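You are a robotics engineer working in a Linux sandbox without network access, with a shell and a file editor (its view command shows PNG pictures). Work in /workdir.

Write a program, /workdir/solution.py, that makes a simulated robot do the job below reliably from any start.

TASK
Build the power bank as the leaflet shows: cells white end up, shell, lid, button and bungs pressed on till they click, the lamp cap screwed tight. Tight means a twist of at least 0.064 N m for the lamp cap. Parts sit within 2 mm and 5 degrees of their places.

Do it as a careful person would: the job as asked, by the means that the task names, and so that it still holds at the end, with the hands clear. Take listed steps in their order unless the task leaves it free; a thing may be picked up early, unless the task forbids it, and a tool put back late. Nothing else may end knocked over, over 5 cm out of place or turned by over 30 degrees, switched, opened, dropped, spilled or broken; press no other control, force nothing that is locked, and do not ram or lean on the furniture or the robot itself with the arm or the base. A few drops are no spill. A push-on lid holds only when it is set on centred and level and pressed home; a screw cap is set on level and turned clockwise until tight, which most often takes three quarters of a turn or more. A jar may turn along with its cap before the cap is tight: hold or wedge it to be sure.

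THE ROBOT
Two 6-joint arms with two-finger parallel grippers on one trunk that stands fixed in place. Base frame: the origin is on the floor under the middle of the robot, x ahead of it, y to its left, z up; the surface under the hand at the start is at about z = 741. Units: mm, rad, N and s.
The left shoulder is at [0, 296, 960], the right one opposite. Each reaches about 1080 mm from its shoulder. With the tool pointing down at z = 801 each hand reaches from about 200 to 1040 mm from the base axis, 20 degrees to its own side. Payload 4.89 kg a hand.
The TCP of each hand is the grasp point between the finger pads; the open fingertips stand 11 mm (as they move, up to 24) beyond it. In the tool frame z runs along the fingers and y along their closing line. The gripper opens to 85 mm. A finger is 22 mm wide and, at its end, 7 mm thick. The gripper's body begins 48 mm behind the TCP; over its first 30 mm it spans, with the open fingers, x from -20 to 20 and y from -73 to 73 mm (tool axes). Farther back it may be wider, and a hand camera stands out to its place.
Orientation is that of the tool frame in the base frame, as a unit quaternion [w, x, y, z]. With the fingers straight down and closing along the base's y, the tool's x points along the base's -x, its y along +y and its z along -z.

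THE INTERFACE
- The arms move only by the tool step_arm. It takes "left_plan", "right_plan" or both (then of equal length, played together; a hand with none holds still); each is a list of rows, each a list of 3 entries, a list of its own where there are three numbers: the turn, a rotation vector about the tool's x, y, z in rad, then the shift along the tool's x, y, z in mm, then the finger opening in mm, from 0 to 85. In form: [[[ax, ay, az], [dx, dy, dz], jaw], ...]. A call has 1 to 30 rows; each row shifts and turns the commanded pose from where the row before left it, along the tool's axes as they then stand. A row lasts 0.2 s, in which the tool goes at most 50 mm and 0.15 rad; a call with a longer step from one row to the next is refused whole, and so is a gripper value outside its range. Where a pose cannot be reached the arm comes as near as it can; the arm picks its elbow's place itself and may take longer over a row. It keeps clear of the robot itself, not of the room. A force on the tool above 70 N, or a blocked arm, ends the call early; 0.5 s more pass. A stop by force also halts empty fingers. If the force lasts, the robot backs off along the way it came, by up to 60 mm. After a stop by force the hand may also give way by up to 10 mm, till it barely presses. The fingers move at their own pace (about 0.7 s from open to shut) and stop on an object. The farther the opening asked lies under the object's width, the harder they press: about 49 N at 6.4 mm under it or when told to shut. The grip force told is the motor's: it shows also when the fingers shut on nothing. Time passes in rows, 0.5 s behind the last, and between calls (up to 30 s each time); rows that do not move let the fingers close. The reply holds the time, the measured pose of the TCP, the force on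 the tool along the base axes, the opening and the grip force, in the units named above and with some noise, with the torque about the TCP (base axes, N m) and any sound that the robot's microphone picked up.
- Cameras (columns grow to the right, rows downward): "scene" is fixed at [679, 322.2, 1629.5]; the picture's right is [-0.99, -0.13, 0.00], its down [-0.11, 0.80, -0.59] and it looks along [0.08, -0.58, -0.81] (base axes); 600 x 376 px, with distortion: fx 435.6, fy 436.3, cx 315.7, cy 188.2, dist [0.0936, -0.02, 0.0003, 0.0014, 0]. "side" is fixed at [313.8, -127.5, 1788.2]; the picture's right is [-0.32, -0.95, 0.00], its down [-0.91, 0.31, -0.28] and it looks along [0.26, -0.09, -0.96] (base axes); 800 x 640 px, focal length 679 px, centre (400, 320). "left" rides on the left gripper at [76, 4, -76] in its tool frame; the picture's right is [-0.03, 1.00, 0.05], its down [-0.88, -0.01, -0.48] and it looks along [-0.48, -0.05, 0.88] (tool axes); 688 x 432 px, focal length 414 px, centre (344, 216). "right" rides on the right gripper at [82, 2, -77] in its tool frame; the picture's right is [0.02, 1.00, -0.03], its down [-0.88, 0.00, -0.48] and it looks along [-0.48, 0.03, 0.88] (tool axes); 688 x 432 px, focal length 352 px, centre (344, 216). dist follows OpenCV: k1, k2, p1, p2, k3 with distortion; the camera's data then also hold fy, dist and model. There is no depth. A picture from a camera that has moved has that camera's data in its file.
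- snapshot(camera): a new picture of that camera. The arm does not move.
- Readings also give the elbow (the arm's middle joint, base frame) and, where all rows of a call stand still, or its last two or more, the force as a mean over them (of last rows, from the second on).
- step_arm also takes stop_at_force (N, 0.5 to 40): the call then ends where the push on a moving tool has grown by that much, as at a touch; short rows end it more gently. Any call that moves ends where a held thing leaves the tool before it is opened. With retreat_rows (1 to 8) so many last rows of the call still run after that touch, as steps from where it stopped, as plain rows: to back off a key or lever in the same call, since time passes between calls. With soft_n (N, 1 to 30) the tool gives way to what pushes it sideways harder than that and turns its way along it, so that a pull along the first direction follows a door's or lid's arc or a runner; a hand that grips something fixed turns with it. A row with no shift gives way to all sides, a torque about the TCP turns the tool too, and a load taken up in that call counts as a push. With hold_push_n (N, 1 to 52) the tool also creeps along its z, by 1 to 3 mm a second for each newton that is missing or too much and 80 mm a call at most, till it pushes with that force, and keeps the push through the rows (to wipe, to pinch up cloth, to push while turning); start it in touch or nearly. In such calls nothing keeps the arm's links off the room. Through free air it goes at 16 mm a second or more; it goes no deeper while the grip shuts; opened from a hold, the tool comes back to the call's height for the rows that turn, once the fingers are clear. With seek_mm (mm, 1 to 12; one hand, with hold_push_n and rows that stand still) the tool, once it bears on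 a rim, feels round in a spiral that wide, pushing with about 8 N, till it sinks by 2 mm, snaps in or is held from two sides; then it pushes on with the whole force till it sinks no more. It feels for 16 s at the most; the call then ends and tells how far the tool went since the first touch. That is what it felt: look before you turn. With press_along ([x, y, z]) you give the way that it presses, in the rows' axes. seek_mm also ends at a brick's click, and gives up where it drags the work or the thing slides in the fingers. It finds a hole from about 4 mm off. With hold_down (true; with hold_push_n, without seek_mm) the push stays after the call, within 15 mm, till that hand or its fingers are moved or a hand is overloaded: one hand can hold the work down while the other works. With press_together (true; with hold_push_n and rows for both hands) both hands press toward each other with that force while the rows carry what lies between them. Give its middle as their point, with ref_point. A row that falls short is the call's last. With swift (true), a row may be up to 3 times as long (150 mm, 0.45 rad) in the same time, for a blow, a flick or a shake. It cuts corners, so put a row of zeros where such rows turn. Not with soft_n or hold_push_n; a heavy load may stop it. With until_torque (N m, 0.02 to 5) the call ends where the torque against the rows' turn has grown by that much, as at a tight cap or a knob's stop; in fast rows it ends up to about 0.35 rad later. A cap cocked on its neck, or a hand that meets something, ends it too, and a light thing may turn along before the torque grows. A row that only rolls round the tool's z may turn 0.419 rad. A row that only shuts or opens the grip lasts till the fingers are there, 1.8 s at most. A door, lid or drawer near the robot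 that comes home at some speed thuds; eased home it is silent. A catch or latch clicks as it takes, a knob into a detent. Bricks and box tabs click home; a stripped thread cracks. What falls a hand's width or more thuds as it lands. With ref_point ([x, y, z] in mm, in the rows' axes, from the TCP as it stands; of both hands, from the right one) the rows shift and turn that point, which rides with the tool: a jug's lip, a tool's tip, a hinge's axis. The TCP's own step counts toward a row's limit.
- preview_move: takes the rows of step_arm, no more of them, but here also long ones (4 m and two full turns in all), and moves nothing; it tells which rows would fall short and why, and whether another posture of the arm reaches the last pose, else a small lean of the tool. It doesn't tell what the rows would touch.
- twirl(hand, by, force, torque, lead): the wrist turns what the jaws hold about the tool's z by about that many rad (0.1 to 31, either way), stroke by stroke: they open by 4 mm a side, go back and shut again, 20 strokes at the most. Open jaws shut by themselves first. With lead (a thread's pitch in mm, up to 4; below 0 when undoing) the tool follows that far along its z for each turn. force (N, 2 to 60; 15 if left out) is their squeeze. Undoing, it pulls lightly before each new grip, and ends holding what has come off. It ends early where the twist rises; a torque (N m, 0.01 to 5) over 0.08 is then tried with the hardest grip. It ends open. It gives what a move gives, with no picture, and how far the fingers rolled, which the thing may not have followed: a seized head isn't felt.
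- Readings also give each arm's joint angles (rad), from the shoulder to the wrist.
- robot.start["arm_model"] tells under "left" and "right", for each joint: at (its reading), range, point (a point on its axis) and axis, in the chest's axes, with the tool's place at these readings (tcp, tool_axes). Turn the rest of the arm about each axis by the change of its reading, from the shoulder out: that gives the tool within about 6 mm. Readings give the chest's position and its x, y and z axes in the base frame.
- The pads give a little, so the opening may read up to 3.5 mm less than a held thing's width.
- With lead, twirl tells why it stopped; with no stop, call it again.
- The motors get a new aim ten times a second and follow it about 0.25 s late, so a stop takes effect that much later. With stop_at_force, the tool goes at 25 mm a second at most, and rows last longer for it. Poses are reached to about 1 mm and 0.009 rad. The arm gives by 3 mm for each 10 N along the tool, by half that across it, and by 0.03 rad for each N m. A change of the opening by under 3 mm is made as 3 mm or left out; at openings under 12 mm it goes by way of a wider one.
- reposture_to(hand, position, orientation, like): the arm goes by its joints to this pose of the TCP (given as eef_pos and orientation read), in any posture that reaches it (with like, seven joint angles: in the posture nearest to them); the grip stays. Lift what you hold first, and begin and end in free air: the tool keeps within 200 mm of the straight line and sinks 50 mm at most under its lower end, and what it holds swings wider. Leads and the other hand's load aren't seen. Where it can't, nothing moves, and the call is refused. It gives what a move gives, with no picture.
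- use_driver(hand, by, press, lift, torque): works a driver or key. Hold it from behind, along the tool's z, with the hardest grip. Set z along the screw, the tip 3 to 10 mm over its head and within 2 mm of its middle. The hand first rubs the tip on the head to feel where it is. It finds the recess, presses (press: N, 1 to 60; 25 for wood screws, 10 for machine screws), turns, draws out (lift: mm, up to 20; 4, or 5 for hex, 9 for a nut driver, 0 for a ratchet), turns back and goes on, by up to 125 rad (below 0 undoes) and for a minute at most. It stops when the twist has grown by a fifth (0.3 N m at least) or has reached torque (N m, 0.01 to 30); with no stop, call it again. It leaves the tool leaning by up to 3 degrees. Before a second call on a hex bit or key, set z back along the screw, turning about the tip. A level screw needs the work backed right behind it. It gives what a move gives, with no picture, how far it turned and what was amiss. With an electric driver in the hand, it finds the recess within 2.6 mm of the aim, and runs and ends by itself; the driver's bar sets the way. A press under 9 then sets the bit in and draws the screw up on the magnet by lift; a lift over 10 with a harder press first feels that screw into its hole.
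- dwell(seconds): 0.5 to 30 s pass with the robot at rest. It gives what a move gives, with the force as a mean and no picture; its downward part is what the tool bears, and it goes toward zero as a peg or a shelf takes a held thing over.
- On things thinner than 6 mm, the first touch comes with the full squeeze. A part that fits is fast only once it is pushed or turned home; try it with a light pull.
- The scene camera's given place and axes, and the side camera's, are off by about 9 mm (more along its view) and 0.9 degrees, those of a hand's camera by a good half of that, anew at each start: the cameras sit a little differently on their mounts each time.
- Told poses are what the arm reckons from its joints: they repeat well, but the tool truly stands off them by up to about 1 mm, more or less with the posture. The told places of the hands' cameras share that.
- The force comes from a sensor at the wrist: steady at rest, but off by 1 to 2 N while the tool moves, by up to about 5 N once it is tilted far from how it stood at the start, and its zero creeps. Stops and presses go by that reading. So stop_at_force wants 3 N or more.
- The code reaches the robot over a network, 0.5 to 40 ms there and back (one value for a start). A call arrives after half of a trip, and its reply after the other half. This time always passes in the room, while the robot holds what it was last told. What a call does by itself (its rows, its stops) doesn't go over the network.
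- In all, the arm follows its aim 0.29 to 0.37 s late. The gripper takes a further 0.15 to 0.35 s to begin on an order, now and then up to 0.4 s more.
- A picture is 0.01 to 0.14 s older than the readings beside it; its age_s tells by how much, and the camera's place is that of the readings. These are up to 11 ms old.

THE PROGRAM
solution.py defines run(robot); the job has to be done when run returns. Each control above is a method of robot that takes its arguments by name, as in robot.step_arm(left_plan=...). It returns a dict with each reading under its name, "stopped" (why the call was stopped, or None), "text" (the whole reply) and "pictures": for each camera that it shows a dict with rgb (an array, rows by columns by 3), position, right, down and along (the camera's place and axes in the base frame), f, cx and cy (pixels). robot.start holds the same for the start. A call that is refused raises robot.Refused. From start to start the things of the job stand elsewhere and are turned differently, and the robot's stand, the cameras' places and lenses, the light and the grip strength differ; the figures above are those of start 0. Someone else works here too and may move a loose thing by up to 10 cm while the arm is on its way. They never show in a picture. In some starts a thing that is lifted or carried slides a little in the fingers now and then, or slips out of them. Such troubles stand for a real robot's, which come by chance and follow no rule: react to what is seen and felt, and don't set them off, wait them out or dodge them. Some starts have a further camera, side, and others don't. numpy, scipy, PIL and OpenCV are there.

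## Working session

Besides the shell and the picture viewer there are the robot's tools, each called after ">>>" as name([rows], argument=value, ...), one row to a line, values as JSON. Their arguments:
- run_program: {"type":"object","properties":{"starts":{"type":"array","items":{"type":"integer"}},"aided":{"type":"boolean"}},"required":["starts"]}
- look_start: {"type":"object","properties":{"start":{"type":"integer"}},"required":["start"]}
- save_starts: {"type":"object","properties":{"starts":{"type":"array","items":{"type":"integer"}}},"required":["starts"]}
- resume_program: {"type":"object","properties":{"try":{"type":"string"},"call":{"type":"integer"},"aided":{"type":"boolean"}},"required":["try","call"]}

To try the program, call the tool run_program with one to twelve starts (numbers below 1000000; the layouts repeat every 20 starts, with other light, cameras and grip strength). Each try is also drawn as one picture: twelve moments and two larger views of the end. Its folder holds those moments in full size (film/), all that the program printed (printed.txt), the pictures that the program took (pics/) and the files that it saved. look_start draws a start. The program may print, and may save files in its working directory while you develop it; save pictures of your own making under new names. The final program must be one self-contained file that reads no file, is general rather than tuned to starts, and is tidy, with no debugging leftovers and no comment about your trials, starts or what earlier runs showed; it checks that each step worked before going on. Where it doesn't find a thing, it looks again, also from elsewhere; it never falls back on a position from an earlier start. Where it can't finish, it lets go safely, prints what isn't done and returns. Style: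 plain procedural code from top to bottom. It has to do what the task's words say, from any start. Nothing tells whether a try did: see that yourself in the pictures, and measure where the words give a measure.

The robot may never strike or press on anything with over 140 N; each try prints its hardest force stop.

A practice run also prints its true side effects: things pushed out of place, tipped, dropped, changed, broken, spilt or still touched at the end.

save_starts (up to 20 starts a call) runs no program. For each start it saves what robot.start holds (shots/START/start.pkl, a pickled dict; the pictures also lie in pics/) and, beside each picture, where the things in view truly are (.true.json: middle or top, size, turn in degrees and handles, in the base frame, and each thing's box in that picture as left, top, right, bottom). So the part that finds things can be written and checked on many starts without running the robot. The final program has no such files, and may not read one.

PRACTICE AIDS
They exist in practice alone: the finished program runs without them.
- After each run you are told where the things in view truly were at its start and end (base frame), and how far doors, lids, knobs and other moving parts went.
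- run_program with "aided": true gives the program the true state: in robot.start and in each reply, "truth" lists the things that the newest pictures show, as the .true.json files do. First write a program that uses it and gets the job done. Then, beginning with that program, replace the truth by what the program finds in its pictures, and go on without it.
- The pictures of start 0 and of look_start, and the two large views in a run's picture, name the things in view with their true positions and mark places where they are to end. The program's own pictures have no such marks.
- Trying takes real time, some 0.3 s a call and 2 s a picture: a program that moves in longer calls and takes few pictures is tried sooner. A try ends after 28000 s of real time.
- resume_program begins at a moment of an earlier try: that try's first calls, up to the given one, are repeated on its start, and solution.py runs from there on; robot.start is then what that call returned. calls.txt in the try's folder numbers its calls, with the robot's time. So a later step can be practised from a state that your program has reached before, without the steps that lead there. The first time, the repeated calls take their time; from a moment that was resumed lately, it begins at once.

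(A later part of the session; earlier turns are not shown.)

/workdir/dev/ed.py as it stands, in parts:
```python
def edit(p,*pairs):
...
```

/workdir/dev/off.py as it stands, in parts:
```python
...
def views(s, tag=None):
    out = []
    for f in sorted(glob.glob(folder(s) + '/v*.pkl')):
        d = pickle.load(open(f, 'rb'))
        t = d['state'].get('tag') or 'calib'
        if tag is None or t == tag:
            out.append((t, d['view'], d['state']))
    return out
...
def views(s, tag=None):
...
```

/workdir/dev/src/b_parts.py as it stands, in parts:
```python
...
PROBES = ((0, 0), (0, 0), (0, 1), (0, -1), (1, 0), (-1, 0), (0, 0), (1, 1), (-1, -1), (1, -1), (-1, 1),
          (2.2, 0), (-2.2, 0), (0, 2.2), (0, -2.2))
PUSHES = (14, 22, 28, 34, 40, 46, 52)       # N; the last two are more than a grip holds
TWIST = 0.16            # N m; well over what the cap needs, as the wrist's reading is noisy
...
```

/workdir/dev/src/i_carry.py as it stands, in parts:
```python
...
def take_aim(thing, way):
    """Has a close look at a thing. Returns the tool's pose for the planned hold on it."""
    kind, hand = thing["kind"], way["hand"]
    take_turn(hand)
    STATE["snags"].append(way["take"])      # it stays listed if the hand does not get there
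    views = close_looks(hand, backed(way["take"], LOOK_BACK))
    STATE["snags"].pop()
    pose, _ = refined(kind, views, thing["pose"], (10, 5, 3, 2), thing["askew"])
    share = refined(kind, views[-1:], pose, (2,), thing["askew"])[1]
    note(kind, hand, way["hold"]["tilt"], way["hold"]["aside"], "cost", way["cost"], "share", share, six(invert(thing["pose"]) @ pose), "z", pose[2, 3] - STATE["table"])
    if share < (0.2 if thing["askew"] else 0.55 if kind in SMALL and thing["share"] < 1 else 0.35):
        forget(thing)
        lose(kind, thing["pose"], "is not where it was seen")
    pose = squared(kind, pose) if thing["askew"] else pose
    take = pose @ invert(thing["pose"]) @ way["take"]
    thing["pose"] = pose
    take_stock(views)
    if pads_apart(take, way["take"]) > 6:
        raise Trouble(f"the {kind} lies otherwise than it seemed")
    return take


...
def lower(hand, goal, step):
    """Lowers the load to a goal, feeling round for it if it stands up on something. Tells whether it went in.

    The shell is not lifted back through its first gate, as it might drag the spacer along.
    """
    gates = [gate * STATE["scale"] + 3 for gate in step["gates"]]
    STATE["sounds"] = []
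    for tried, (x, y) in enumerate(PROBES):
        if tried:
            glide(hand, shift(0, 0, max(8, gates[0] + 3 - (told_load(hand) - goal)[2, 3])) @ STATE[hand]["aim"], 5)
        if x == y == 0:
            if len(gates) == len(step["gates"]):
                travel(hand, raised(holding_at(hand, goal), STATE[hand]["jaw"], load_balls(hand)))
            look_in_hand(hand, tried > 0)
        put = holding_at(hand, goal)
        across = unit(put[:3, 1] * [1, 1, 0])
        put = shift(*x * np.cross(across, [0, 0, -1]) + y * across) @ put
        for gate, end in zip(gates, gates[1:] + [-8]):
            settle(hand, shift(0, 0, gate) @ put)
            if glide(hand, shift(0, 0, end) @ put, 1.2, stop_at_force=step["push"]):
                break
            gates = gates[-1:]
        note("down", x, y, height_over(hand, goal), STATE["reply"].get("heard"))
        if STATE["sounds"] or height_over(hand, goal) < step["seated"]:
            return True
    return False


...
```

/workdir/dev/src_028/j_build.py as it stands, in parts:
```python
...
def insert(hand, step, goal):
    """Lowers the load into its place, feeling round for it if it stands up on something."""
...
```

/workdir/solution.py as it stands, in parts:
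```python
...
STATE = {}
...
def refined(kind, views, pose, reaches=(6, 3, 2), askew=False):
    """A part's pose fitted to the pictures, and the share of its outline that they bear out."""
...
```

View /workdir/dev/v.png

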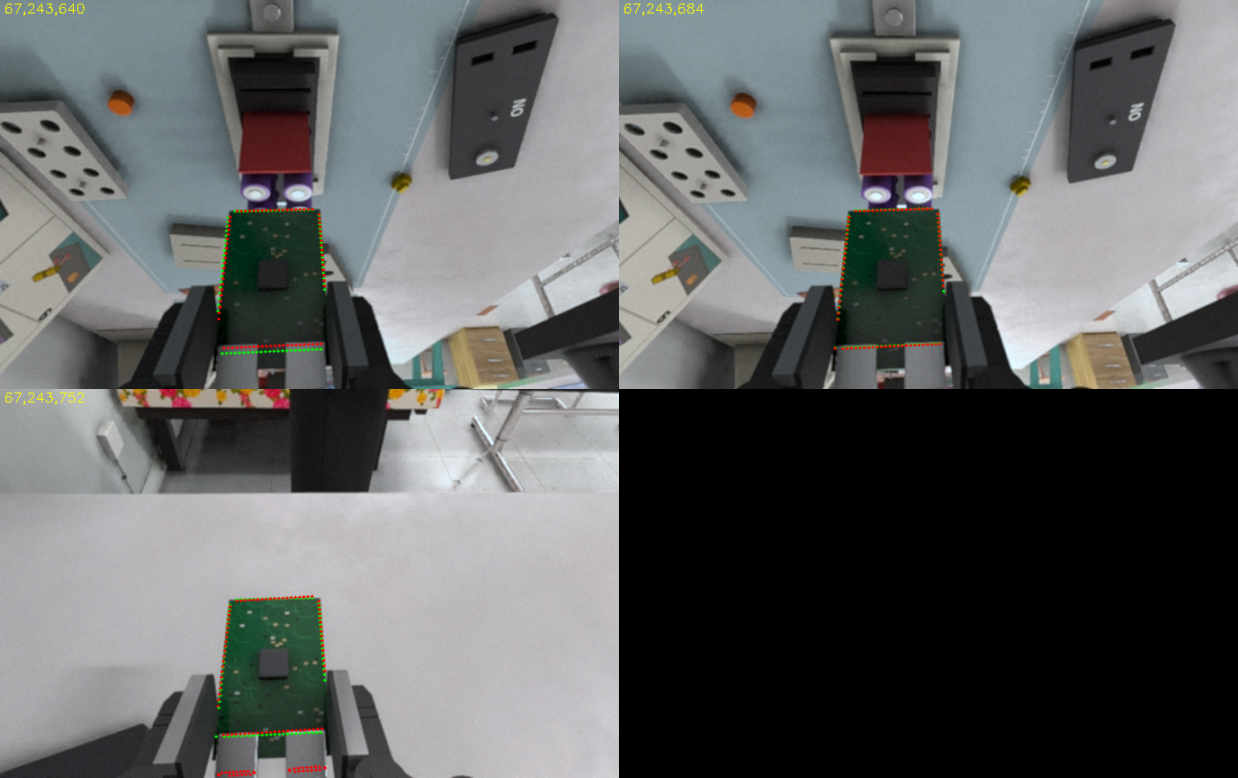

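```bash
cd /workdir/dev; cat > /tmp/e1.py <<'E'
import sys; sys.path.insert(0,'/workdir/dev')
from ed import edit
edit('b_parts.py', '''PUSHES = (''','''WIDE_PROBES = ((3.4, 0), (-3.4, 0), (4.6, 0), (-4.6, 0))     # a card that lay flat is held less exactly
PUSHES = (''')
edit('i_carry.py','''enumerate(PROBES):''','''enumerate(PROBES + WIDE_PROBES * int(STATE[hand]["load"]["askew"])):''',
'''    pose, _ = refined(kind, views, thing["pose"], (10, 5, 3, 2), thing["askew"])
    share = refined(kind, views[-1:], pose, (2,), thing["askew"])[1]
''','''    slant_shows = thing["askew"] and kind not in ("button", "bung")
    pose, _ = refined(kind, views, thing["pose"], (10, 5, 3, 2), slant_shows)
    share = refined(kind, views[-1:], pose, (2,), slant_shows)[1]
''')
E
python3 /tmp/e1.py; python3 final.py; cp ../solution.py sol_074.py; rm -rf src_074; cp -r src src_074
```

```text
unused top: {'run'}
2082 lines
```

>>> run_program(starts=[248,249,250,251,252,253,254,255,256,257,258,259])

```text
start 248: the program ran to its end; ended at 3778 s after 2350 calls; force stops 0; side effects: none; picture: runs/074_start248/film.png
truly, at the start (base frame, mm): purple cell middle [492.0, 132.0, 769.0], turned -62.0 degrees; purple cell middle [727.0, 173.0, 773.0], turned -170.0 degrees; purple cell middle [687.0, 136.0, 773.0], turned 14.0 degrees; purple cell middle [727.0, 136.0, 773.0], turned -81.0 degrees; purple cell middle [687.0, 99.0, 773.0], turned -151.0 degrees; purple cell middle [726.0, 98.0, 773.0], turned 125.0 degrees; purple cell middle [668.0, -6.0, 769.0], turned -156.0 degrees; purple cell middle [671.0, -143.0, 769.0], turned -123.0 degrees; fibre divider middle [850.0, 47.0, 772.0], turned -113.0 degrees; charging board middle [834.0, 9.0,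 777.0], turned -113.0 degrees; cell spacer middle [846.0, -138.0, 756.0], turned 95.0 degrees; contact plate middle [831.0, 161.0, 744.0], turned 166.0 degrees; case shell middle [938.0, -462.0, 765.0], turned 121.0 degrees; case lid middle [769.0, -329.0, 747.0], turned -171.0 degrees; lamp cap middle [655.0, -320.0, 746.0], turned 13.0 degrees; button cap middle [597.0, -186.0, 744.0], turned -101.0 degrees
truly, at the end (base frame, mm): purple cell middle [770.0, -103.0, 781.0], turned -105.0 degrees; purple cell middle [770.0, -126.0, 781.0], turned 116.0 degrees; purple cell middle [746.0, -150.0, 781.0], turned 60.0 degrees; purple cell middle [771.0, -149.0, 781.0], turned -155.0 degrees; purple cell middle [746.0, -173.0, 781.0], turned -100.0 degrees; purple cell middle [771.0, -173.0, 781.0], turned 58.0 degrees; purple cell middle [746.0, -127.0, 781.0], turned -95.0 degrees; purple cell middle [745.0, -103.0, 781.0], turned -122.0 degrees; fibre divider middle [528.0, 4.0, 740.0], turned -145.0 degrees; charging board middle [760.0, -209.0, 784.0], turned -89.0 degrees; cell spacer middle [758.0, -138.0, 811.0], turned 91.0 degrees; contact plate middle [759.0, -138.0, 818.0], turned -89.0 degrees; case shell middle [759.0, -154.0, 788.0], turned 91.0 degrees; case lid middle [759.0, -154.0, 828.0], turned -89.0 degrees; lamp cap middle [758.0, -115.0, 838.0], turned -92.0 degrees; button cap middle [759.0, -159.0, 836.0], turned -93.0 degrees
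the board is not seen in its place
the board does not go in
the board does not go in
the board does not go in
the board does not go in
the board does not go in
the plate is no longer between the fingers
the power bank is built

start 249: the program ran to its end; ended at 1565 s after 890 calls; force stops 0; side effects: none; picture: runs/074_start249/film.png
truly, at the start (base frame, mm): purple cell middle [526.0, 117.0, 779.0], turned -6.0 degrees; purple cell middle [672.0, -8.0, 779.0], turned -26.0 degrees; purple cell middle [521.0, 3.0, 783.0], turned 7.0 degrees; purple cell middle [559.0, 20.0, 783.0], turned 172.0 degrees; purple cell middle [537.0, -33.0, 783.0], turned 117.0 degrees; purple cell middle [575.0, -17.0, 783.0], turned -79.0 degrees; purple cell middle [496.0, -246.0, 779.0], turned 127.0 degrees; purple cell middle [562.0, -148.0, 779.0], turned -15.0 degrees; fibre divider middle [774.0, -43.0, 781.0], turned -71.0 degrees; charging board middle [789.0, -84.0, 787.0], turned -71.0 degrees; cell spacer middle [760.0, -344.0, 765.0], turned 92.0 degrees; contact plate middle [752.0, 61.0, 752.0], turned -114.0 degrees; case shell middle [757.0, -501.0, 786.0], turned -101.0 degrees; case lid middle [558.0, -408.0, 755.0], turned -39.0 degrees; lamp cap middle [845.0, -569.0, 754.0], turned 161.0 degrees; button cap middle [561.0, -255.0, 751.0], turned 115.0 degrees
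truly, at the end (base frame, mm): purple cell middle [648.0, -209.0, 791.0], turned -101.0 degrees; purple cell middle [622.0, -207.0, 791.0], turned 29.0 degrees; purple cell middle [618.0, -257.0, 791.0], turned 32.0 degrees; purple cell middle [620.0, -231.0, 791.0], turned -163.0 degrees; purple cell middle [644.0, -259.0, 791.0], turned 36.0 degrees; purple cell middle [645.0, -234.0, 791.0], turned -158.0 degrees; purple cell middle [650.0, -184.0, 791.0], turned 123.0 degrees; purple cell middle [624.0, -182.0, 791.0], turned -20.0 degrees; fibre divider middle [630.0, -273.0, 789.0], turned -95.0 degrees; charging board middle [628.0, -291.0, 795.0], turned 85.0 degrees; cell spacer middle [634.0, -220.0, 823.0], turned -95.0 degrees; contact plate middle [633.0, -220.0, 830.0], turned 85.0 degrees; case shell middle [633.0, -237.0, 798.0], turned -95.0 degrees; case lid middle [633.0, -237.0, 841.0], turned -94.0 degrees; lamp cap middle [636.0, -196.0, 852.0], turned 101.0 degrees; button cap middle [632.0, -242.0, 849.0], turned 116.0 degrees
the divider slipped out of the fingers
the shell could not be reached, as the fingers met something
the plate seems to have left its pins
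the power bank is built

start 250: the program ran to its end; ended at 1244 s after 694 calls; force stops 0; side effects: none; picture: runs/074_start250/film.png
truly, at the start (base frame, mm): purple cell middle [549.0, -40.0, 772.0], turned 24.0 degrees; purple cell middle [742.0, 62.0, 777.0], turned 165.0 degrees; purple cell middle [684.0, 49.0, 777.0], turned -58.0 degrees; purple cell middle [721.0, 27.0, 777.0], turned -160.0 degrees; purple cell middle [663.0, 14.0, 777.0], turned 18.0 degrees; purple cell middle [700.0, -8.0, 777.0], turned 76.0 degrees; purple cell middle [642.0, -21.0, 777.0], turned 175.0 degrees; purple cell middle [844.0, -361.0, 772.0], turned 64.0 degrees; fibre divider middle [794.0, -50.0, 775.0], turned -98.0 degrees; charging board middle [788.0, -94.0, 781.0], turned -98.0 degrees; cell spacer middle [851.0, -212.0, 758.0], turned 86.0 degrees; contact plate middle [905.0, 94.0, 744.0], turned 163.0 degrees; case shell middle [856.0, -528.0, 767.0], turned 105.0 degrees; case lid middle [724.0, -408.0, 748.0], turned 0.0 degrees; lamp cap middle [713.0, -599.0, 747.0], turned -56.0 degrees; button cap middle [713.0, -532.0, 744.0], turned -135.0 degrees
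truly, at the end (base frame, mm): purple cell middle [737.0, -171.0, 785.0], turned -12.0 degrees; purple cell middle [711.0, -169.0, 785.0], turned 143.0 degrees; purple cell middle [706.0, -220.0, 785.0], turned -3.0 degrees; purple cell middle [735.0, -196.0, 785.0], turned 119.0 degrees; purple cell middle [730.0, -248.0, 785.0], turned -62.0 degrees; purple cell middle [704.0, -245.0, 785.0], turned 146.0 degrees; purple cell middle [732.0, -222.0, 785.0], turned 95.0 degrees; purple cell middle [708.0, -194.0, 785.0], turned 148.0 degrees; fibre divider middle [715.0, -266.0, 783.0], turned -95.0 degrees; charging board middle [714.0, -281.0, 789.0], turned -95.0 degrees; cell spacer middle [720.0, -208.0, 818.0], turned 85.0 degrees; contact plate middle [720.0, -209.0, 825.0], turned 85.0 degrees; case shell middle [719.0, -226.0, 792.0], turned -95.0 degrees; case lid middle [719.0, -226.0, 836.0], turned -95.0 degrees; lamp cap middle [722.0, -183.0, 847.0], turned 22.0 degrees; button cap middle [718.0, -231.0, 845.0], turned 161.0 degrees
the plate lies otherwise than it seemed
the power bank is built

start 251: the program ran to its end; ended at 1275 s after 670 calls; force stops 0; side effects: none; picture: runs/074_start251/film.png
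truly, at the start (base frame, mm): purple cell middle [558.0, 91.0, 782.0], turned -24.0 degrees; purple cell middle [769.0, 255.0, 786.0], turned -85.0 degrees; purple cell middle [729.0, 211.0, 786.0], turned -33.0 degrees; purple cell middle [772.0, 214.0, 786.0], turned 40.0 degrees; purple cell middle [732.0, 169.0, 786.0], turned 165.0 degrees; purple cell middle [776.0, 172.0, 786.0], turned 143.0 degrees; purple cell middle [675.0, -192.0, 782.0], turned -59.0 degrees; purple cell middle [768.0, -220.0, 782.0], turned 53.0 degrees; fibre divider middle [875.0, 164.0, 784.0], turned -114.0 degrees; charging board middle [856.0, 123.0, 790.0], turned -114.0 degrees; cell spacer middle [621.0, -20.0, 756.0], turned -99.0 degrees; contact plate middle [927.0, -118.0, 763.0], turned -78.0 degrees; case shell middle [1081.0, -331.0, 776.0], turned 28.0 degrees; case lid middle [899.0, -358.0, 757.0], turned -73.0 degrees; lamp cap middle [672.0, -346.0, 756.0], turned -62.0 degrees; button cap middle [737.0, -80.0, 753.0], turned 123.0 degrees
truly, at the end (base frame, mm): purple cell middle [789.0, -5.0, 794.0], turned -31.0 degrees; purple cell middle [826.0, -80.0, 794.0], turned -3.0 degrees; purple cell middle [796.0, -56.0, 794.0], turned 34.0 degrees; purple cell middle [798.0, -82.0, 794.0], turned 91.0 degrees; purple cell middle [820.0, -27.0, 794.0], turned 142.0 degrees; purple cell middle [822.0, -54.0, 794.0], turned 30.0 degrees; purple cell middle [793.0, -30.0, 794.0], turned 23.0 degrees; purple cell middle [816.0, -2.0, 794.0], turned 60.0 degrees; fibre divider middle [815.0, -99.0, 793.0], turned 97.0 degrees; charging board middle [817.0, -116.0, 798.0], turned 97.0 degrees; cell spacer middle [807.0, -42.0, 828.0], turned -83.0 degrees;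 contact plate middle [807.0, -42.0, 836.0], turned -83.0 degrees; case shell middle [810.0, -60.0, 802.0], turned 97.0 degrees; case lid middle [810.0, -60.0, 847.0], turned -83.0 degrees; lamp cap middle [804.0, -17.0, 858.0], turned -19.0 degrees; button cap middle [810.0, -65.0, 856.0], turned 123.0 degrees
the power bank is built

start 252: the program ran to its end; ended at 1405 s after 735 calls; force stops 0; side effects: none; picture: runs/074_start252/film.png
truly, at the start (base frame, mm): purple cell middle [535.0, 304.0, 768.0], turned -86.0 degrees; purple cell middle [667.0, 212.0, 772.0], turned -154.0 degrees; purple cell middle [615.0, 195.0, 772.0], turned 65.0 degrees; purple cell middle [651.0, 178.0, 772.0], turned -90.0 degrees; purple cell middle [599.0, 160.0, 772.0], turned -54.0 degrees; purple cell middle [635.0, 143.0, 772.0], turned -135.0 degrees; purple cell middle [633.0, -82.0, 768.0], turned -30.0 degrees; purple cell middle [788.0, 77.0, 768.0], turned 114.0 degrees; fibre divider middle [765.0, 165.0, 770.0], turned -66.0 degrees; charging board middle [782.0, 127.0, 775.0], turned -66.0 degrees; cell spacer middle [831.0, -25.0, 755.0], turned -77.0 degrees; contact plate middle [612.0, 13.0, 742.0], turned -12.0 degrees; case shell middle [863.0, -176.0, 763.0], turned 90.0 degrees; case lid middle [482.0, -150.0, 745.0], turned 66.0 degrees; lamp cap middle [759.0, -109.0, 744.0], turned -175.0 degrees; button cap middle [752.0, -226.0, 742.0], turned 70.0 degrees
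truly, at the end (base frame, mm): purple cell middle [686.0, 38.0, 779.0], turned -105.0 degrees; purple cell middle [715.0, 19.0, 779.0], turned 142.0 degrees; purple cell middle [720.0, -4.0, 779.0], turned -14.0 degrees; purple cell middle [696.0, -9.0, 779.0], turned -18.0 degrees; purple cell middle [701.0, -32.0, 779.0], turned 17.0 degrees; purple cell middle [692.0, 14.0, 779.0], turned -64.0 degrees; purple cell middle [710.0, 42.0, 779.0], turned -33.0 degrees; purple cell middle [725.0, -27.0, 779.0], turned 80.0 degrees; fibre divider middle [716.0, -47.0, 778.0], turned -79.0 degrees; charging board middle [720.0, -66.0, 783.0], turned 101.0 degrees; cell spacer middle [705.0, 5.0, 810.0], turned -79.0 degrees; contact plate middle [706.0, 5.0, 817.0], turned 101.0 degrees; case shell middle [709.0, -11.0, 786.0], turned -79.0 degrees; case lid middle [709.0, -11.0, 827.0], turned -79.0 degrees; lamp cap middle [701.0, 28.0, 838.0], turned -138.0 degrees; button cap middle [710.0, -16.0, 835.0], turned 90.0 degrees
the shell is no longer between the fingers
the lid is not where it was seen
the power bank is built

start 253: the program ran to its end; ended at 1381 s after 713 calls; force stops 0; side effects: none; picture: runs/074_start253/film.png
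truly, at the start (base frame, mm): purple cell middle [563.0, 159.0, 784.0], turned -113.0 degrees; purple cell middle [694.0, 278.0, 788.0], turned 154.0 degrees; purple cell middle [666.0, 222.0, 788.0], turned -88.0 degrees; purple cell middle [709.0, 237.0, 788.0], turned 28.0 degrees; purple cell middle [681.0, 181.0, 788.0], turned 132.0 degrees; purple cell middle [724.0, 197.0, 788.0], turned -99.0 degrees; purple cell middle [696.0, 141.0, 788.0], turned -103.0 degrees; purple cell middle [858.0, 111.0, 784.0], turned 76.0 degrees; fibre divider middle [800.0, 222.0, 787.0], turned -71.0 degrees; charging board middle [816.0, 178.0, 793.0], turned -71.0 degrees; cell spacer middle [872.0, 368.0, 758.0], turned -177.0 degrees; contact plate middle [909.0, -5.0, 765.0], turned -53.0 degrees; case shell middle [1078.0, -283.0, 779.0], turned -144.0 degrees; case lid middle [901.0, -337.0, 758.0], turned -101.0 degrees; lamp cap middle [930.0, -155.0, 757.0], turned 45.0 degrees; button cap middle [740.0, -88.0, 754.0], turned -153.0 degrees
truly, at the end (base frame, mm): purple cell middle [752.0, 51.0, 797.0], turned -131.0 degrees; purple cell middle [792.0, 4.0, 797.0], turned 76.0 degrees; purple cell middle [780.0, 57.0, 797.0], turned -120.0 degrees; purple cell middle [798.0, -22.0, 797.0], turned -34.0 degrees; purple cell middle [758.0, 24.0, 797.0], turned 176.0 degrees; purple cell middle [770.0, -28.0, 797.0], turned -42.0 degrees; purple cell middle [786.0, 31.0, 797.0], turned -164.0 degrees; purple cell middle [764.0, -2.0, 797.0], turned 150.0 degrees; fibre divider middle [788.0, -44.0, 795.0], turned -77.0 degrees; charging board middle [793.0, -60.0, 801.0], turned -77.0 degrees; cell spacer middle [775.0, 15.0, 832.0], turned -77.0 degrees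; contact plate middle [776.0, 14.0, 840.0], turned 103.0 degrees; case shell middle [779.0, -4.0, 805.0], turned -77.0 degrees; case lid middle [779.0, -4.0, 851.0], turned -77.0 degrees; lamp cap middle [769.0, 40.0, 863.0], turned 166.0 degrees; button cap middle [781.0, -9.0, 860.0], turned -156.0 degrees
the cell lies otherwise than it seemed
the power bank is built

start 254: the program ran to its end; ended at 1335 s after 768 calls; force stops 0; side effects: none; picture: runs/074_start254/film.png
truly, at the start (base frame, mm): purple cell middle [506.0, -43.0, 781.0], turned -19.0 degrees; purple cell middle [696.0, 41.0, 785.0], turned 97.0 degrees; purple cell middle [649.0, 8.0, 785.0], turned -153.0 degrees; purple cell middle [690.0, 2.0, 785.0], turned 63.0 degrees; purple cell middle [643.0, -31.0, 785.0], turned 108.0 degrees; purple cell middle [684.0, -37.0, 785.0], turned 41.0 degrees; purple cell middle [638.0, -70.0, 785.0], turned -119.0 degrees; purple cell middle [576.0, -282.0, 781.0], turned 89.0 degrees; fibre divider middle [815.0, -174.0, 784.0], turned -121.0 degrees; charging board middle [793.0, -211.0, 789.0], turned -121.0 degrees; cell spacer middle [832.0, -1.0, 757.0], turned -94.0 degrees; contact plate middle [788.0, -328.0, 764.0], turned -81.0 degrees; case shell middle [779.0, -570.0, 776.0], turned -12.0 degrees; case lid middle [642.0, -537.0, 758.0], turned -96.0 degrees; lamp cap middle [526.0, -420.0, 757.0], turned -85.0 degrees; button cap middle [561.0, -446.0, 754.0], turned 93.0 degrees
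truly, at the end (base frame, mm): purple cell middle [689.0, -226.0, 793.0], turned -61.0 degrees; purple cell middle [684.0, -250.0, 793.0], turned 11.0 degrees; purple cell middle [659.0, -245.0, 793.0], turned -106.0 degrees; purple cell middle [654.0, -269.0, 793.0], turned 114.0 degrees; purple cell middle [649.0, -293.0, 793.0], turned 156.0 degrees; purple cell middle [679.0, -274.0, 793.0], turned -31.0 degrees; purple cell middle [674.0, -298.0, 793.0], turned 167.0 degrees; purple cell middle [664.0, -220.0, 793.0], turned 91.0 degrees; fibre divider middle [658.0, -313.0, 792.0], turned -102.0 degrees; charging board middle [655.0, -329.0, 797.0], turned -102.0 degrees; cell spacer middle [669.0, -259.0, 825.0], turned -102.0 degrees; contact plate middle [671.0, -259.0, 832.0], turned 78.0 degrees; case shell middle [666.0, -277.0, 800.0], turned 78.0 degrees; case lid middle [666.0, -277.0, 842.0], turned -102.0 degrees; lamp cap middle [674.0, -236.0, 853.0], turned -152.0 degrees; button cap middle [665.0, -281.0, 851.0], turned 121.0 degrees
the lid is no longer between the fingers
the power bank is built

start 255: the program ran to its end; ended at 1277 s after 668 calls; force stops 0; side effects: none; picture: runs/074_start255/film.png
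truly, at the start (base frame, mm): purple cell middle [541.0, 180.0, 777.0], turned 104.0 degrees; purple cell middle [656.0, 197.0, 777.0], turned -166.0 degrees; purple cell middle [614.0, 102.0, 781.0], turned 154.0 degrees; purple cell middle [657.0, 101.0, 781.0], turned -54.0 degrees; purple cell middle [613.0, 61.0, 781.0], turned 93.0 degrees; purple cell middle [656.0, 60.0, 781.0], turned 63.0 degrees; purple cell middle [619.0, -90.0, 777.0], turned -7.0 degrees; purple cell middle [869.0, -66.0, 777.0], turned 164.0 degrees; fibre divider middle [838.0, 178.0, 780.0], turned -75.0 degrees; charging board middle [849.0, 135.0, 785.0], turned -75.0 degrees; cell spacer middle [752.0, 275.0, 752.0], turned 37.0 degrees; contact plate middle [904.0, -16.0, 759.0], turned -57.0 degrees; case shell middle [967.0, -274.0, 785.0], turned -35.0 degrees; case lid middle [797.0, -184.0, 753.0], turned 57.0 degrees; lamp cap middle [824.0, -287.0, 752.0], turned 67.0 degrees; button cap middle [939.0, -119.0, 749.0], turned -163.0 degrees
truly, at the end (base frame, mm): purple cell middle [740.0, 8.0, 789.0], turned 160.0 degrees; purple cell middle [777.0, -38.0, 789.0], turned 131.0 degrees; purple cell middle [772.0, -13.0, 789.0], turned 90.0 degrees; purple cell middle [767.0, 12.0, 789.0], turned -118.0 degrees; purple cell middle [751.0, -43.0, 789.0], turned 164.0 degrees; purple cell middle [746.0, -18.0, 789.0], turned 134.0 degrees; purple cell middle [762.0, 38.0, 789.0], turned -10.0 degrees; purple cell middle [736.0, 33.0, 789.0], turned 176.0 degrees; fibre divider middle [767.0, -58.0, 788.0], turned -78.0 degrees; charging board middle [771.0, -74.0, 794.0], turned -78.0 degrees; cell spacer middle [756.0, -3.0, 823.0], turned 101.0 degrees; contact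 plate middle [757.0, -3.0, 830.0], turned 102.0 degrees; case shell middle [760.0, -20.0, 797.0], turned -78.0 degrees; case lid middle [760.0, -20.0, 841.0], turned -78.0 degrees; lamp cap middle [751.0, 22.0, 852.0], turned -16.0 degrees; button cap middle [761.0, -25.0, 850.0], turned -150.0 degrees
the power bank is built

start 256: the program ran to its end; ended at 1272 s after 681 calls; force stops 0; side effects: none; picture: runs/074_start256/film.png
truly, at the start (base frame, mm): purple cell middle [585.0, 81.0, 768.0], turned 88.0 degrees; purple cell middle [669.0, 216.0, 772.0], turned -74.0 degrees; purple cell middle [634.0, 171.0, 772.0], turned -2.0 degrees; purple cell middle [675.0, 177.0, 772.0], turned 59.0 degrees; purple cell middle [640.0, 131.0, 772.0], turned 46.0 degrees; purple cell middle [682.0, 138.0, 772.0], turned -15.0 degrees; purple cell middle [647.0, 92.0, 772.0], turned 138.0 degrees; purple cell middle [913.0, -143.0, 768.0], turned -81.0 degrees; fibre divider middle [857.0, 87.0, 771.0], turned -74.0 degrees; charging board middle [868.0, 46.0, 776.0], turned -74.0 degrees; cell spacer middle [848.0, -54.0, 755.0], turned 106.0 degrees; contact plate middle [836.0, 179.0, 741.0], turned -101.0 degrees; case shell middle [989.0, -366.0, 763.0], turned 158.0 degrees; case lid middle [828.0, -261.0, 745.0], turned -78.0 degrees; lamp cap middle [650.0, -180.0, 744.0], turned 119.0 degrees; button cap middle [923.0, -277.0, 741.0], turned 89.0 degrees
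truly, at the end (base frame, mm): purple cell middle [745.0, -13.0, 780.0], turned 80.0 degrees; purple cell middle [749.0, -37.0, 780.0], turned -21.0 degrees; purple cell middle [778.0, -57.0, 780.0], turned -84.0 degrees; purple cell middle [774.0, -33.0, 780.0], turned -25.0 degrees; purple cell middle [757.0, -85.0, 780.0], turned 100.0 degrees; purple cell middle [753.0, -61.0, 780.0], turned 53.0 degrees; purple cell middle [782.0, -81.0, 780.0], turned 73.0 degrees; purple cell middle [770.0, -9.0, 780.0], turned -86.0 degrees; fibre divider middle [772.0, -100.0, 779.0], turned -81.0 degrees; charging board middle [775.0, -121.0, 784.0], turned -81.0 degrees; cell spacer middle [763.0, -47.0, 812.0], turned 99.0 degrees; contact plate middle [763.0, -47.0, 819.0], turned -82.0 degrees; case shell middle [766.0, -64.0, 788.0], turned 99.0 degrees; case lid middle [766.0, -64.0, 830.0], turned -81.0 degrees; lamp cap middle [760.0, -23.0, 841.0], turned 85.0 degrees; button cap middle [767.0, -69.0, 838.0], turned 114.0 degrees
the plate is no longer between the fingers
the power bank is built

start 257: the program ran to its end; ended at 1353 s after 735 calls; force stops 0; side effects: none; picture: runs/074_start257/film.png
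truly, at the start (base frame, mm): purple cell middle [513.0, 94.0, 769.0], turned -7.0 degrees; purple cell middle [736.0, -2.0, 769.0], turned 97.0 degrees; purple cell middle [569.0, 60.0, 769.0], turned 109.0 degrees; purple cell middle [665.0, -16.0, 773.0], turned -121.0 degrees; purple cell middle [615.0, -36.0, 773.0], turned 65.0 degrees; purple cell middle [651.0, -51.0, 773.0], turned 82.0 degrees; purple cell middle [457.0, -216.0, 769.0], turned -94.0 degrees; purple cell middle [489.0, -258.0, 769.0], turned 70.0 degrees; fibre divider middle [775.0, -146.0, 771.0], turned -82.0 degrees; charging board middle [780.0, -186.0, 776.0], turned -82.0 degrees; cell spacer middle [744.0, -298.0, 757.0], turned 89.0 degrees; contact plate middle [842.0, -24.0, 743.0], turned -12.0 degrees; case shell middle [830.0, -594.0, 764.0], turned -55.0 degrees; case lid middle [694.0, -494.0, 747.0], turned -83.0 degrees; lamp cap middle [498.0, -344.0, 746.0], turned -63.0 degrees; button cap middle [558.0, -347.0, 743.0], turned -117.0 degrees
truly, at the end (base frame, mm): purple cell middle [647.0, -278.0, 780.0], turned -91.0 degrees; purple cell middle [623.0, -273.0, 780.0], turned 162.0 degrees; purple cell middle [635.0, -205.0, 780.0], turned 85.0 degrees; purple cell middle [655.0, -232.0, 780.0], turned 155.0 degrees; purple cell middle [651.0, -254.0, 780.0], turned -19.0 degrees; purple cell middle [627.0, -251.0, 780.0], turned 148.0 degrees; purple cell middle [630.0, -228.0, 780.0], turned -28.0 degrees; purple cell middle [659.0, -209.0, 780.0], turned 61.0 degrees; fibre divider middle [633.0, -291.0, 779.0], turned -100.0 degrees; charging board middle [630.0, -307.0, 784.0], turned 80.0 degrees; cell spacer middle [641.0, -241.0, 810.0], turned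 81.0 degrees; contact plate middle [641.0, -241.0, 817.0], turned 80.0 degrees; case shell middle [638.0, -257.0, 787.0], turned 80.0 degrees; case lid middle [638.0, -257.0, 827.0], turned -99.0 degrees; lamp cap middle [644.0, -219.0, 837.0], turned -93.0 degrees; button cap middle [637.0, -262.0, 835.0], turned -106.0 degrees
the shell is not where it was seen
the power bank is built

start 258: the program ran to its end; ended at 1527 s after 821 calls; force stops 0; side effects: none; picture: runs/074_start258/film.png
truly, at the start (base frame, mm): purple cell middle [530.0, -33.0, 781.0], turned 159.0 degrees; purple cell middle [770.0, 16.0, 785.0], turned 106.0 degrees; purple cell middle [723.0, -20.0, 785.0], turned 151.0 degrees; purple cell middle [765.0, -25.0, 785.0], turned -73.0 degrees; purple cell middle [718.0, -60.0, 785.0], turned 73.0 degrees; purple cell middle [761.0, -65.0, 785.0], turned -126.0 degrees; purple cell middle [714.0, -101.0, 785.0], turned -93.0 degrees; purple cell middle [653.0, -107.0, 781.0], turned -78.0 degrees; fibre divider middle [840.0, -96.0, 784.0], turned -99.0 degrees; charging board middle [833.0, -140.0, 789.0], turned -99.0 degrees; cell spacer middle [824.0, -295.0, 767.0], turned 85.0 degrees; contact plate middle [854.0, -20.0, 753.0], turned -34.0 degrees; case shell middle [790.0, -625.0, 776.0], turned 70.0 degrees; case lid middle [796.0, -454.0, 757.0], turned -103.0 degrees; lamp cap middle [901.0, -527.0, 756.0], turned -81.0 degrees; button cap middle [468.0, -359.0, 753.0], turned -71.0 degrees
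truly, at the end (base frame, mm): purple cell middle [752.0, -217.0, 793.0], turned 118.0 degrees; purple cell middle [721.0, -236.0, 793.0], turned 156.0 degrees; purple cell middle [748.0, -242.0, 793.0], turned 67.0 degrees; purple cell middle [716.0, -262.0, 793.0], turned -23.0 degrees; purple cell middle [711.0, -286.0, 793.0], turned 122.0 degrees; purple cell middle [743.0, -266.0, 793.0], turned 159.0 degrees; purple cell middle [738.0, -291.0, 793.0], turned -163.0 degrees; purple cell middle [726.0, -212.0, 793.0], turned -90.0 degrees; fibre divider middle [720.0, -309.0, 792.0], turned -101.0 degrees; charging board middle [718.0, -323.0, 797.0], turned -101.0 degrees; cell spacer middle [732.0, -252.0, 827.0], turned 79.0 degrees; contact plate middle [732.0, -252.0, 834.0], turned 79.0 degrees; case shell middle [728.0, -269.0, 801.0], turned -101.0 degrees; case lid middle [728.0, -269.0, 845.0], turned -101.0 degrees; lamp cap middle [737.0, -227.0, 856.0], turned 180.0 degrees; button cap middle [727.0, -274.0, 853.0], turned 70.0 degrees
the spacer slipped out of the fingers
the button slipped out of the fingers
the bung is no longer between the fingers
the power bank is built

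start 259: the program ran to its end; ended at 1241 s after 717 calls; force stops 0; side effects: none; picture: runs/074_start259/film.png
truly, at the start (base frame, mm): purple cell middle [725.0, 8.0, 774.0], turned -38.0 degrees; purple cell middle [613.0, -54.0, 779.0], turned -51.0 degrees; purple cell middle [579.0, -103.0, 779.0], turned 52.0 degrees; purple cell middle [622.0, -95.0, 779.0], turned -143.0 degrees; purple cell middle [587.0, -144.0, 779.0], turned 141.0 degrees; purple cell middle [630.0, -136.0, 779.0], turned -133.0 degrees; purple cell middle [533.0, -336.0, 774.0], turned 170.0 degrees; purple cell middle [651.0, -495.0, 774.0], turned 72.0 degrees; fibre divider middle [776.0, -142.0, 777.0], turned -62.0 degrees; charging board middle [798.0, -182.0, 783.0], turned -62.0 degrees; cell spacer middle [933.0, -113.0, 749.0], turned -47.0 degrees; contact plate middle [814.0, -399.0, 755.0], turned 76.0 degrees; case shell middle [815.0, -704.0, 769.0], turned 46.0 degrees; case lid middle [459.0, -411.0, 749.0], turned -138.0 degrees; lamp cap middle [626.0, -288.0, 748.0], turned 83.0 degrees; button cap middle [687.0, -533.0, 746.0], turned -58.0 degrees
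truly, at the end (base frame, mm): purple cell middle [682.0, -298.0, 787.0], turned 9.0 degrees; purple cell middle [709.0, -304.0, 787.0], turned -139.0 degrees; purple cell middle [703.0, -330.0, 787.0], turned -22.0 degrees; purple cell middle [670.0, -348.0, 787.0], turned -111.0 degrees; purple cell middle [676.0, -323.0, 787.0], turned 173.0 degrees; purple cell middle [696.0, -355.0, 787.0], turned 154.0 degrees; purple cell middle [715.0, -278.0, 787.0], turned 156.0 degrees; purple cell middle [688.0, -272.0, 787.0], turned 88.0 degrees; fibre divider middle [678.0, -370.0, 785.0], turned 77.0 degrees; charging board middle [675.0, -386.0, 791.0], turned 77.0 degrees; cell spacer middle [693.0, -313.0, 821.0], turned 77.0 degrees; contact plate middle [693.0, -313.0, 828.0], turned 77.0 degrees; case shell middle [688.0, -331.0, 795.0], turned 77.0 degrees; case lid middle [688.0, -331.0, 839.0], turned -103.0 degrees; lamp cap middle [698.0, -288.0, 851.0], turned -142.0 degrees; button cap middle [687.0, -336.0, 848.0], turned -34.0 degrees
the lid could not be reached, as the fingers met something
the power bank is built
```

```bash
cd /workdir/runs/074_start248; ls; ls pics | wc -l; cat printed.txt | head -3; grep -n snapshot calls.txt | awk 'NR>=60 && NR<=110' | cut -c1-80 | tr '\n' ';'; ls pics | head -8; sed -n 300,304p calls.txt | cut -c1-200
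```

```text
calls.txt
film
film.png
pics
printed.txt
solution.py
664
the board is not seen in its place
the board does not go in
the board does not go in
230:230 408.8 s snapshot;232:232 415.1 s snapshot;234:234 418.7 s snapshot;245:245 430.4 s snapshot;249:249 438.5 s snapshot;260:260 457.8 s snapshot;262:262 461.5 s snapshot;264:264 467.6 s snapshot;266:266 471.2 s snapshot;277:277 482.9 s snapshot;281:281 490.5 s snapshot;294:294 511.0 s snapshot;296:296 514.7 s snapshot;298:298 517.7 s snapshot;300:300 521.4 s snapshot;310:310 531.8 s snapshot;314:314 539.6 s snapshot;320:320 550.1 s snapshot;333:333 570.6 s snapshot;335:335 574.3 s snapshot;337:337 578.8 s snapshot;339:339 582.5 s snapshot;345:345 589.9 s snapshot;349:349 597.0 s snapshot;359:359 614.2 s snapshot;361:361 617.9 s snapshot;363:363 620.2 s snapshot;365:365 623.6 s snapshot;367:367 627.1 s snapshot;370:370 643.9 s snapshot;372:372 648.0 s snapshot;374:374 652.3 s snapshot;376:376 656.4 s snapshot;378:378 663.1 s snapshot;380:380 666.8 s snapshot;387:387 678.4 s snapshot;397:397 692.8 s snapshot;442:442 744.3 s snapshot;530:530 854.7 s snapshot;538:538 867.2 s snapshot;581:581 920.2 s snapshot;683:683 1047.6 s snapshot;685:685 1051.0 s snapshot;687:687 1054.5 s snapshot;690:690 1071.5 s snapshot;692:692 1075.5 s snapshot;694:694 1079.8 s snapshot;696:696 1083.9 s snapshot;699:699 1094.2 s snapshot;701:701 1098.3 s snapshot;703:703 1102.6 s snapshot;000_left.json
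000_left.png
000_right.json
000_right.png
000_scene.json
000_scene.png
000_side.json
000_side.png
300 521.4 s snapshot
301 522.8 s step_arm
302 524.7 s step_arm
303 525.5 s step_arm
304 526.3 s step_arm
```

```bash
cd /workdir/runs/074_start248; python3 - <<'E'
import glob,cv2,numpy as np
fs=sorted(glob.glob('pics/*.png'))[4:]
print(len(fs),fs[78:96])
ims=[]
for i in (81,82,83,84,86,88,90,91,92,93,94,95):
    im=cv2.imread(fs[i]); cv2.putText(im,fs[i],(5,20),0,.7,(0,0,255),2); ims.append(cv2.resize(im,None,fx=.72,fy=.72,interpolation=cv2.INTER_AREA))
cv2.imwrite('/workdir/dev/v.png',np.vstack([np.hstack(ims[j:j+3]) for j in range(0,12,3)]))
E
```

```text
328 ['pics/1221_right.png', 'pics/1223_right.png', 'pics/1232_right.png', 'pics/1246_right.png', 'pics/1248_right.png', 'pics/1250_right.png', 'pics/1253_right.png', 'pics/1255_right.png', 'pics/1257_right.png', 'pics/1259_right.png', 'pics/1261_right.png', 'pics/1263_right.png', 'pics/1265_right.png', 'pics/1280_right.png', 'pics/1294_right.png', 'pics/1296_right.png', 'pics/1298_right.png', 'pics/1301_right.png']
```

View /workdir/dev/v.png

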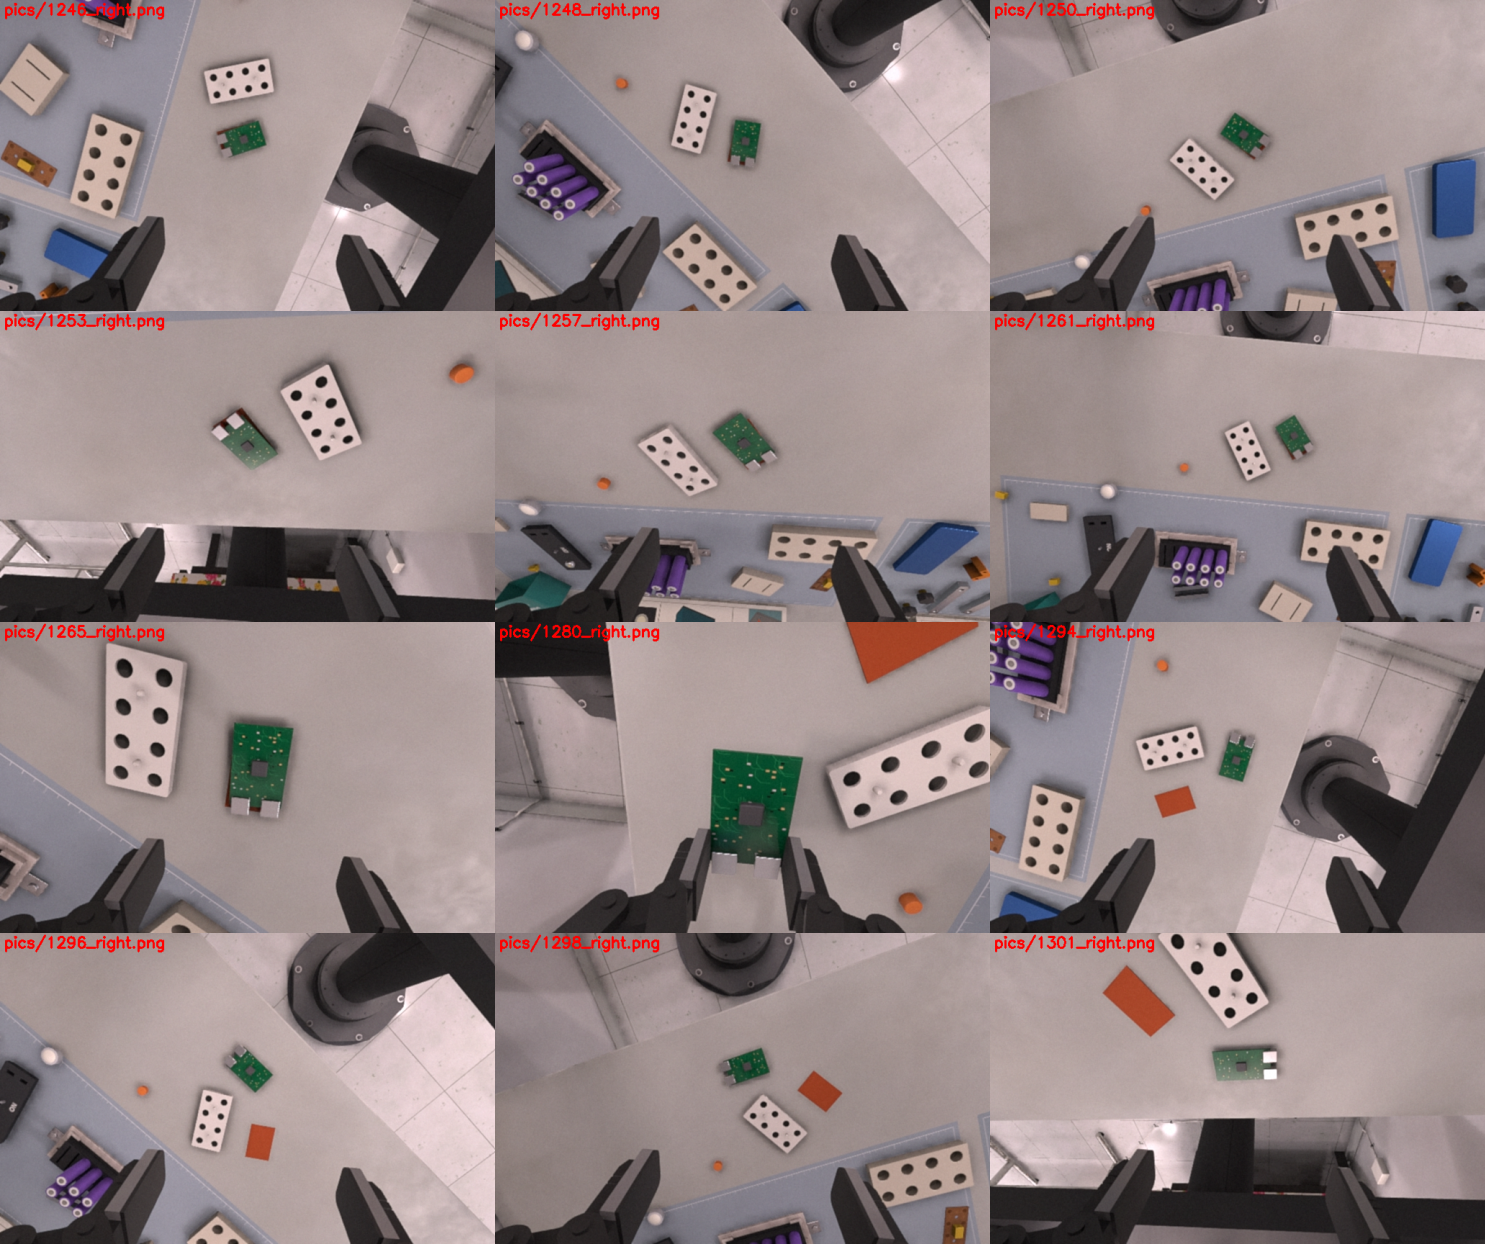

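```bash
cd /workdir/runs/074_start248; cat > ../../dev/pp.py <<'E'
# pp.py run start cols scale n...: the program's own pictures -> v.png
import glob,cv2,numpy as np,sys
r,s,cols,sc=sys.argv[1:5]; cols=int(cols); ims=[]
for n in sys.argv[5:]:
    f=glob.glob(f'/workdir/runs/{int(r):03d}_start{s}/pics/{int(n):03d}_*.png')[0]
    im=cv2.imread(f); cv2.putText(im,n,(5,20),0,.7,(0,0,255),2); ims.append(cv2.resize(im,None,fx=float(sc),fy=float(sc),interpolation=cv2.INTER_AREA))
while len(ims)%cols: ims.append(ims[0]*0)
cv2.imwrite('/workdir/dev/v.png',np.vstack([np.hstack(ims[j:j+cols]) for j in range(0,len(ims),cols)]))
E
python3 ../../dev/pp.py 74 248 3 .75 349 359 361 363 365 367 370 372 374 378 380 397
```

```text
Traceback (most recent call last):
  File "/workdir/runs/074_start248/../../dev/pp.py", line 5, in <module>
    f=glob.glob(f'/workdir/runs/{int(r):03d}_start{s}/pics/{int(n):03d}_*.png')[0]
      ~~~~~~~~~~~~~~~~~~~~~~~~~~~~~~~~~~~~~~~~~~~~~~~~~~~~~~~~~~~~~~~~~~~~~~~~~^^^
IndexError: list index out of range
```

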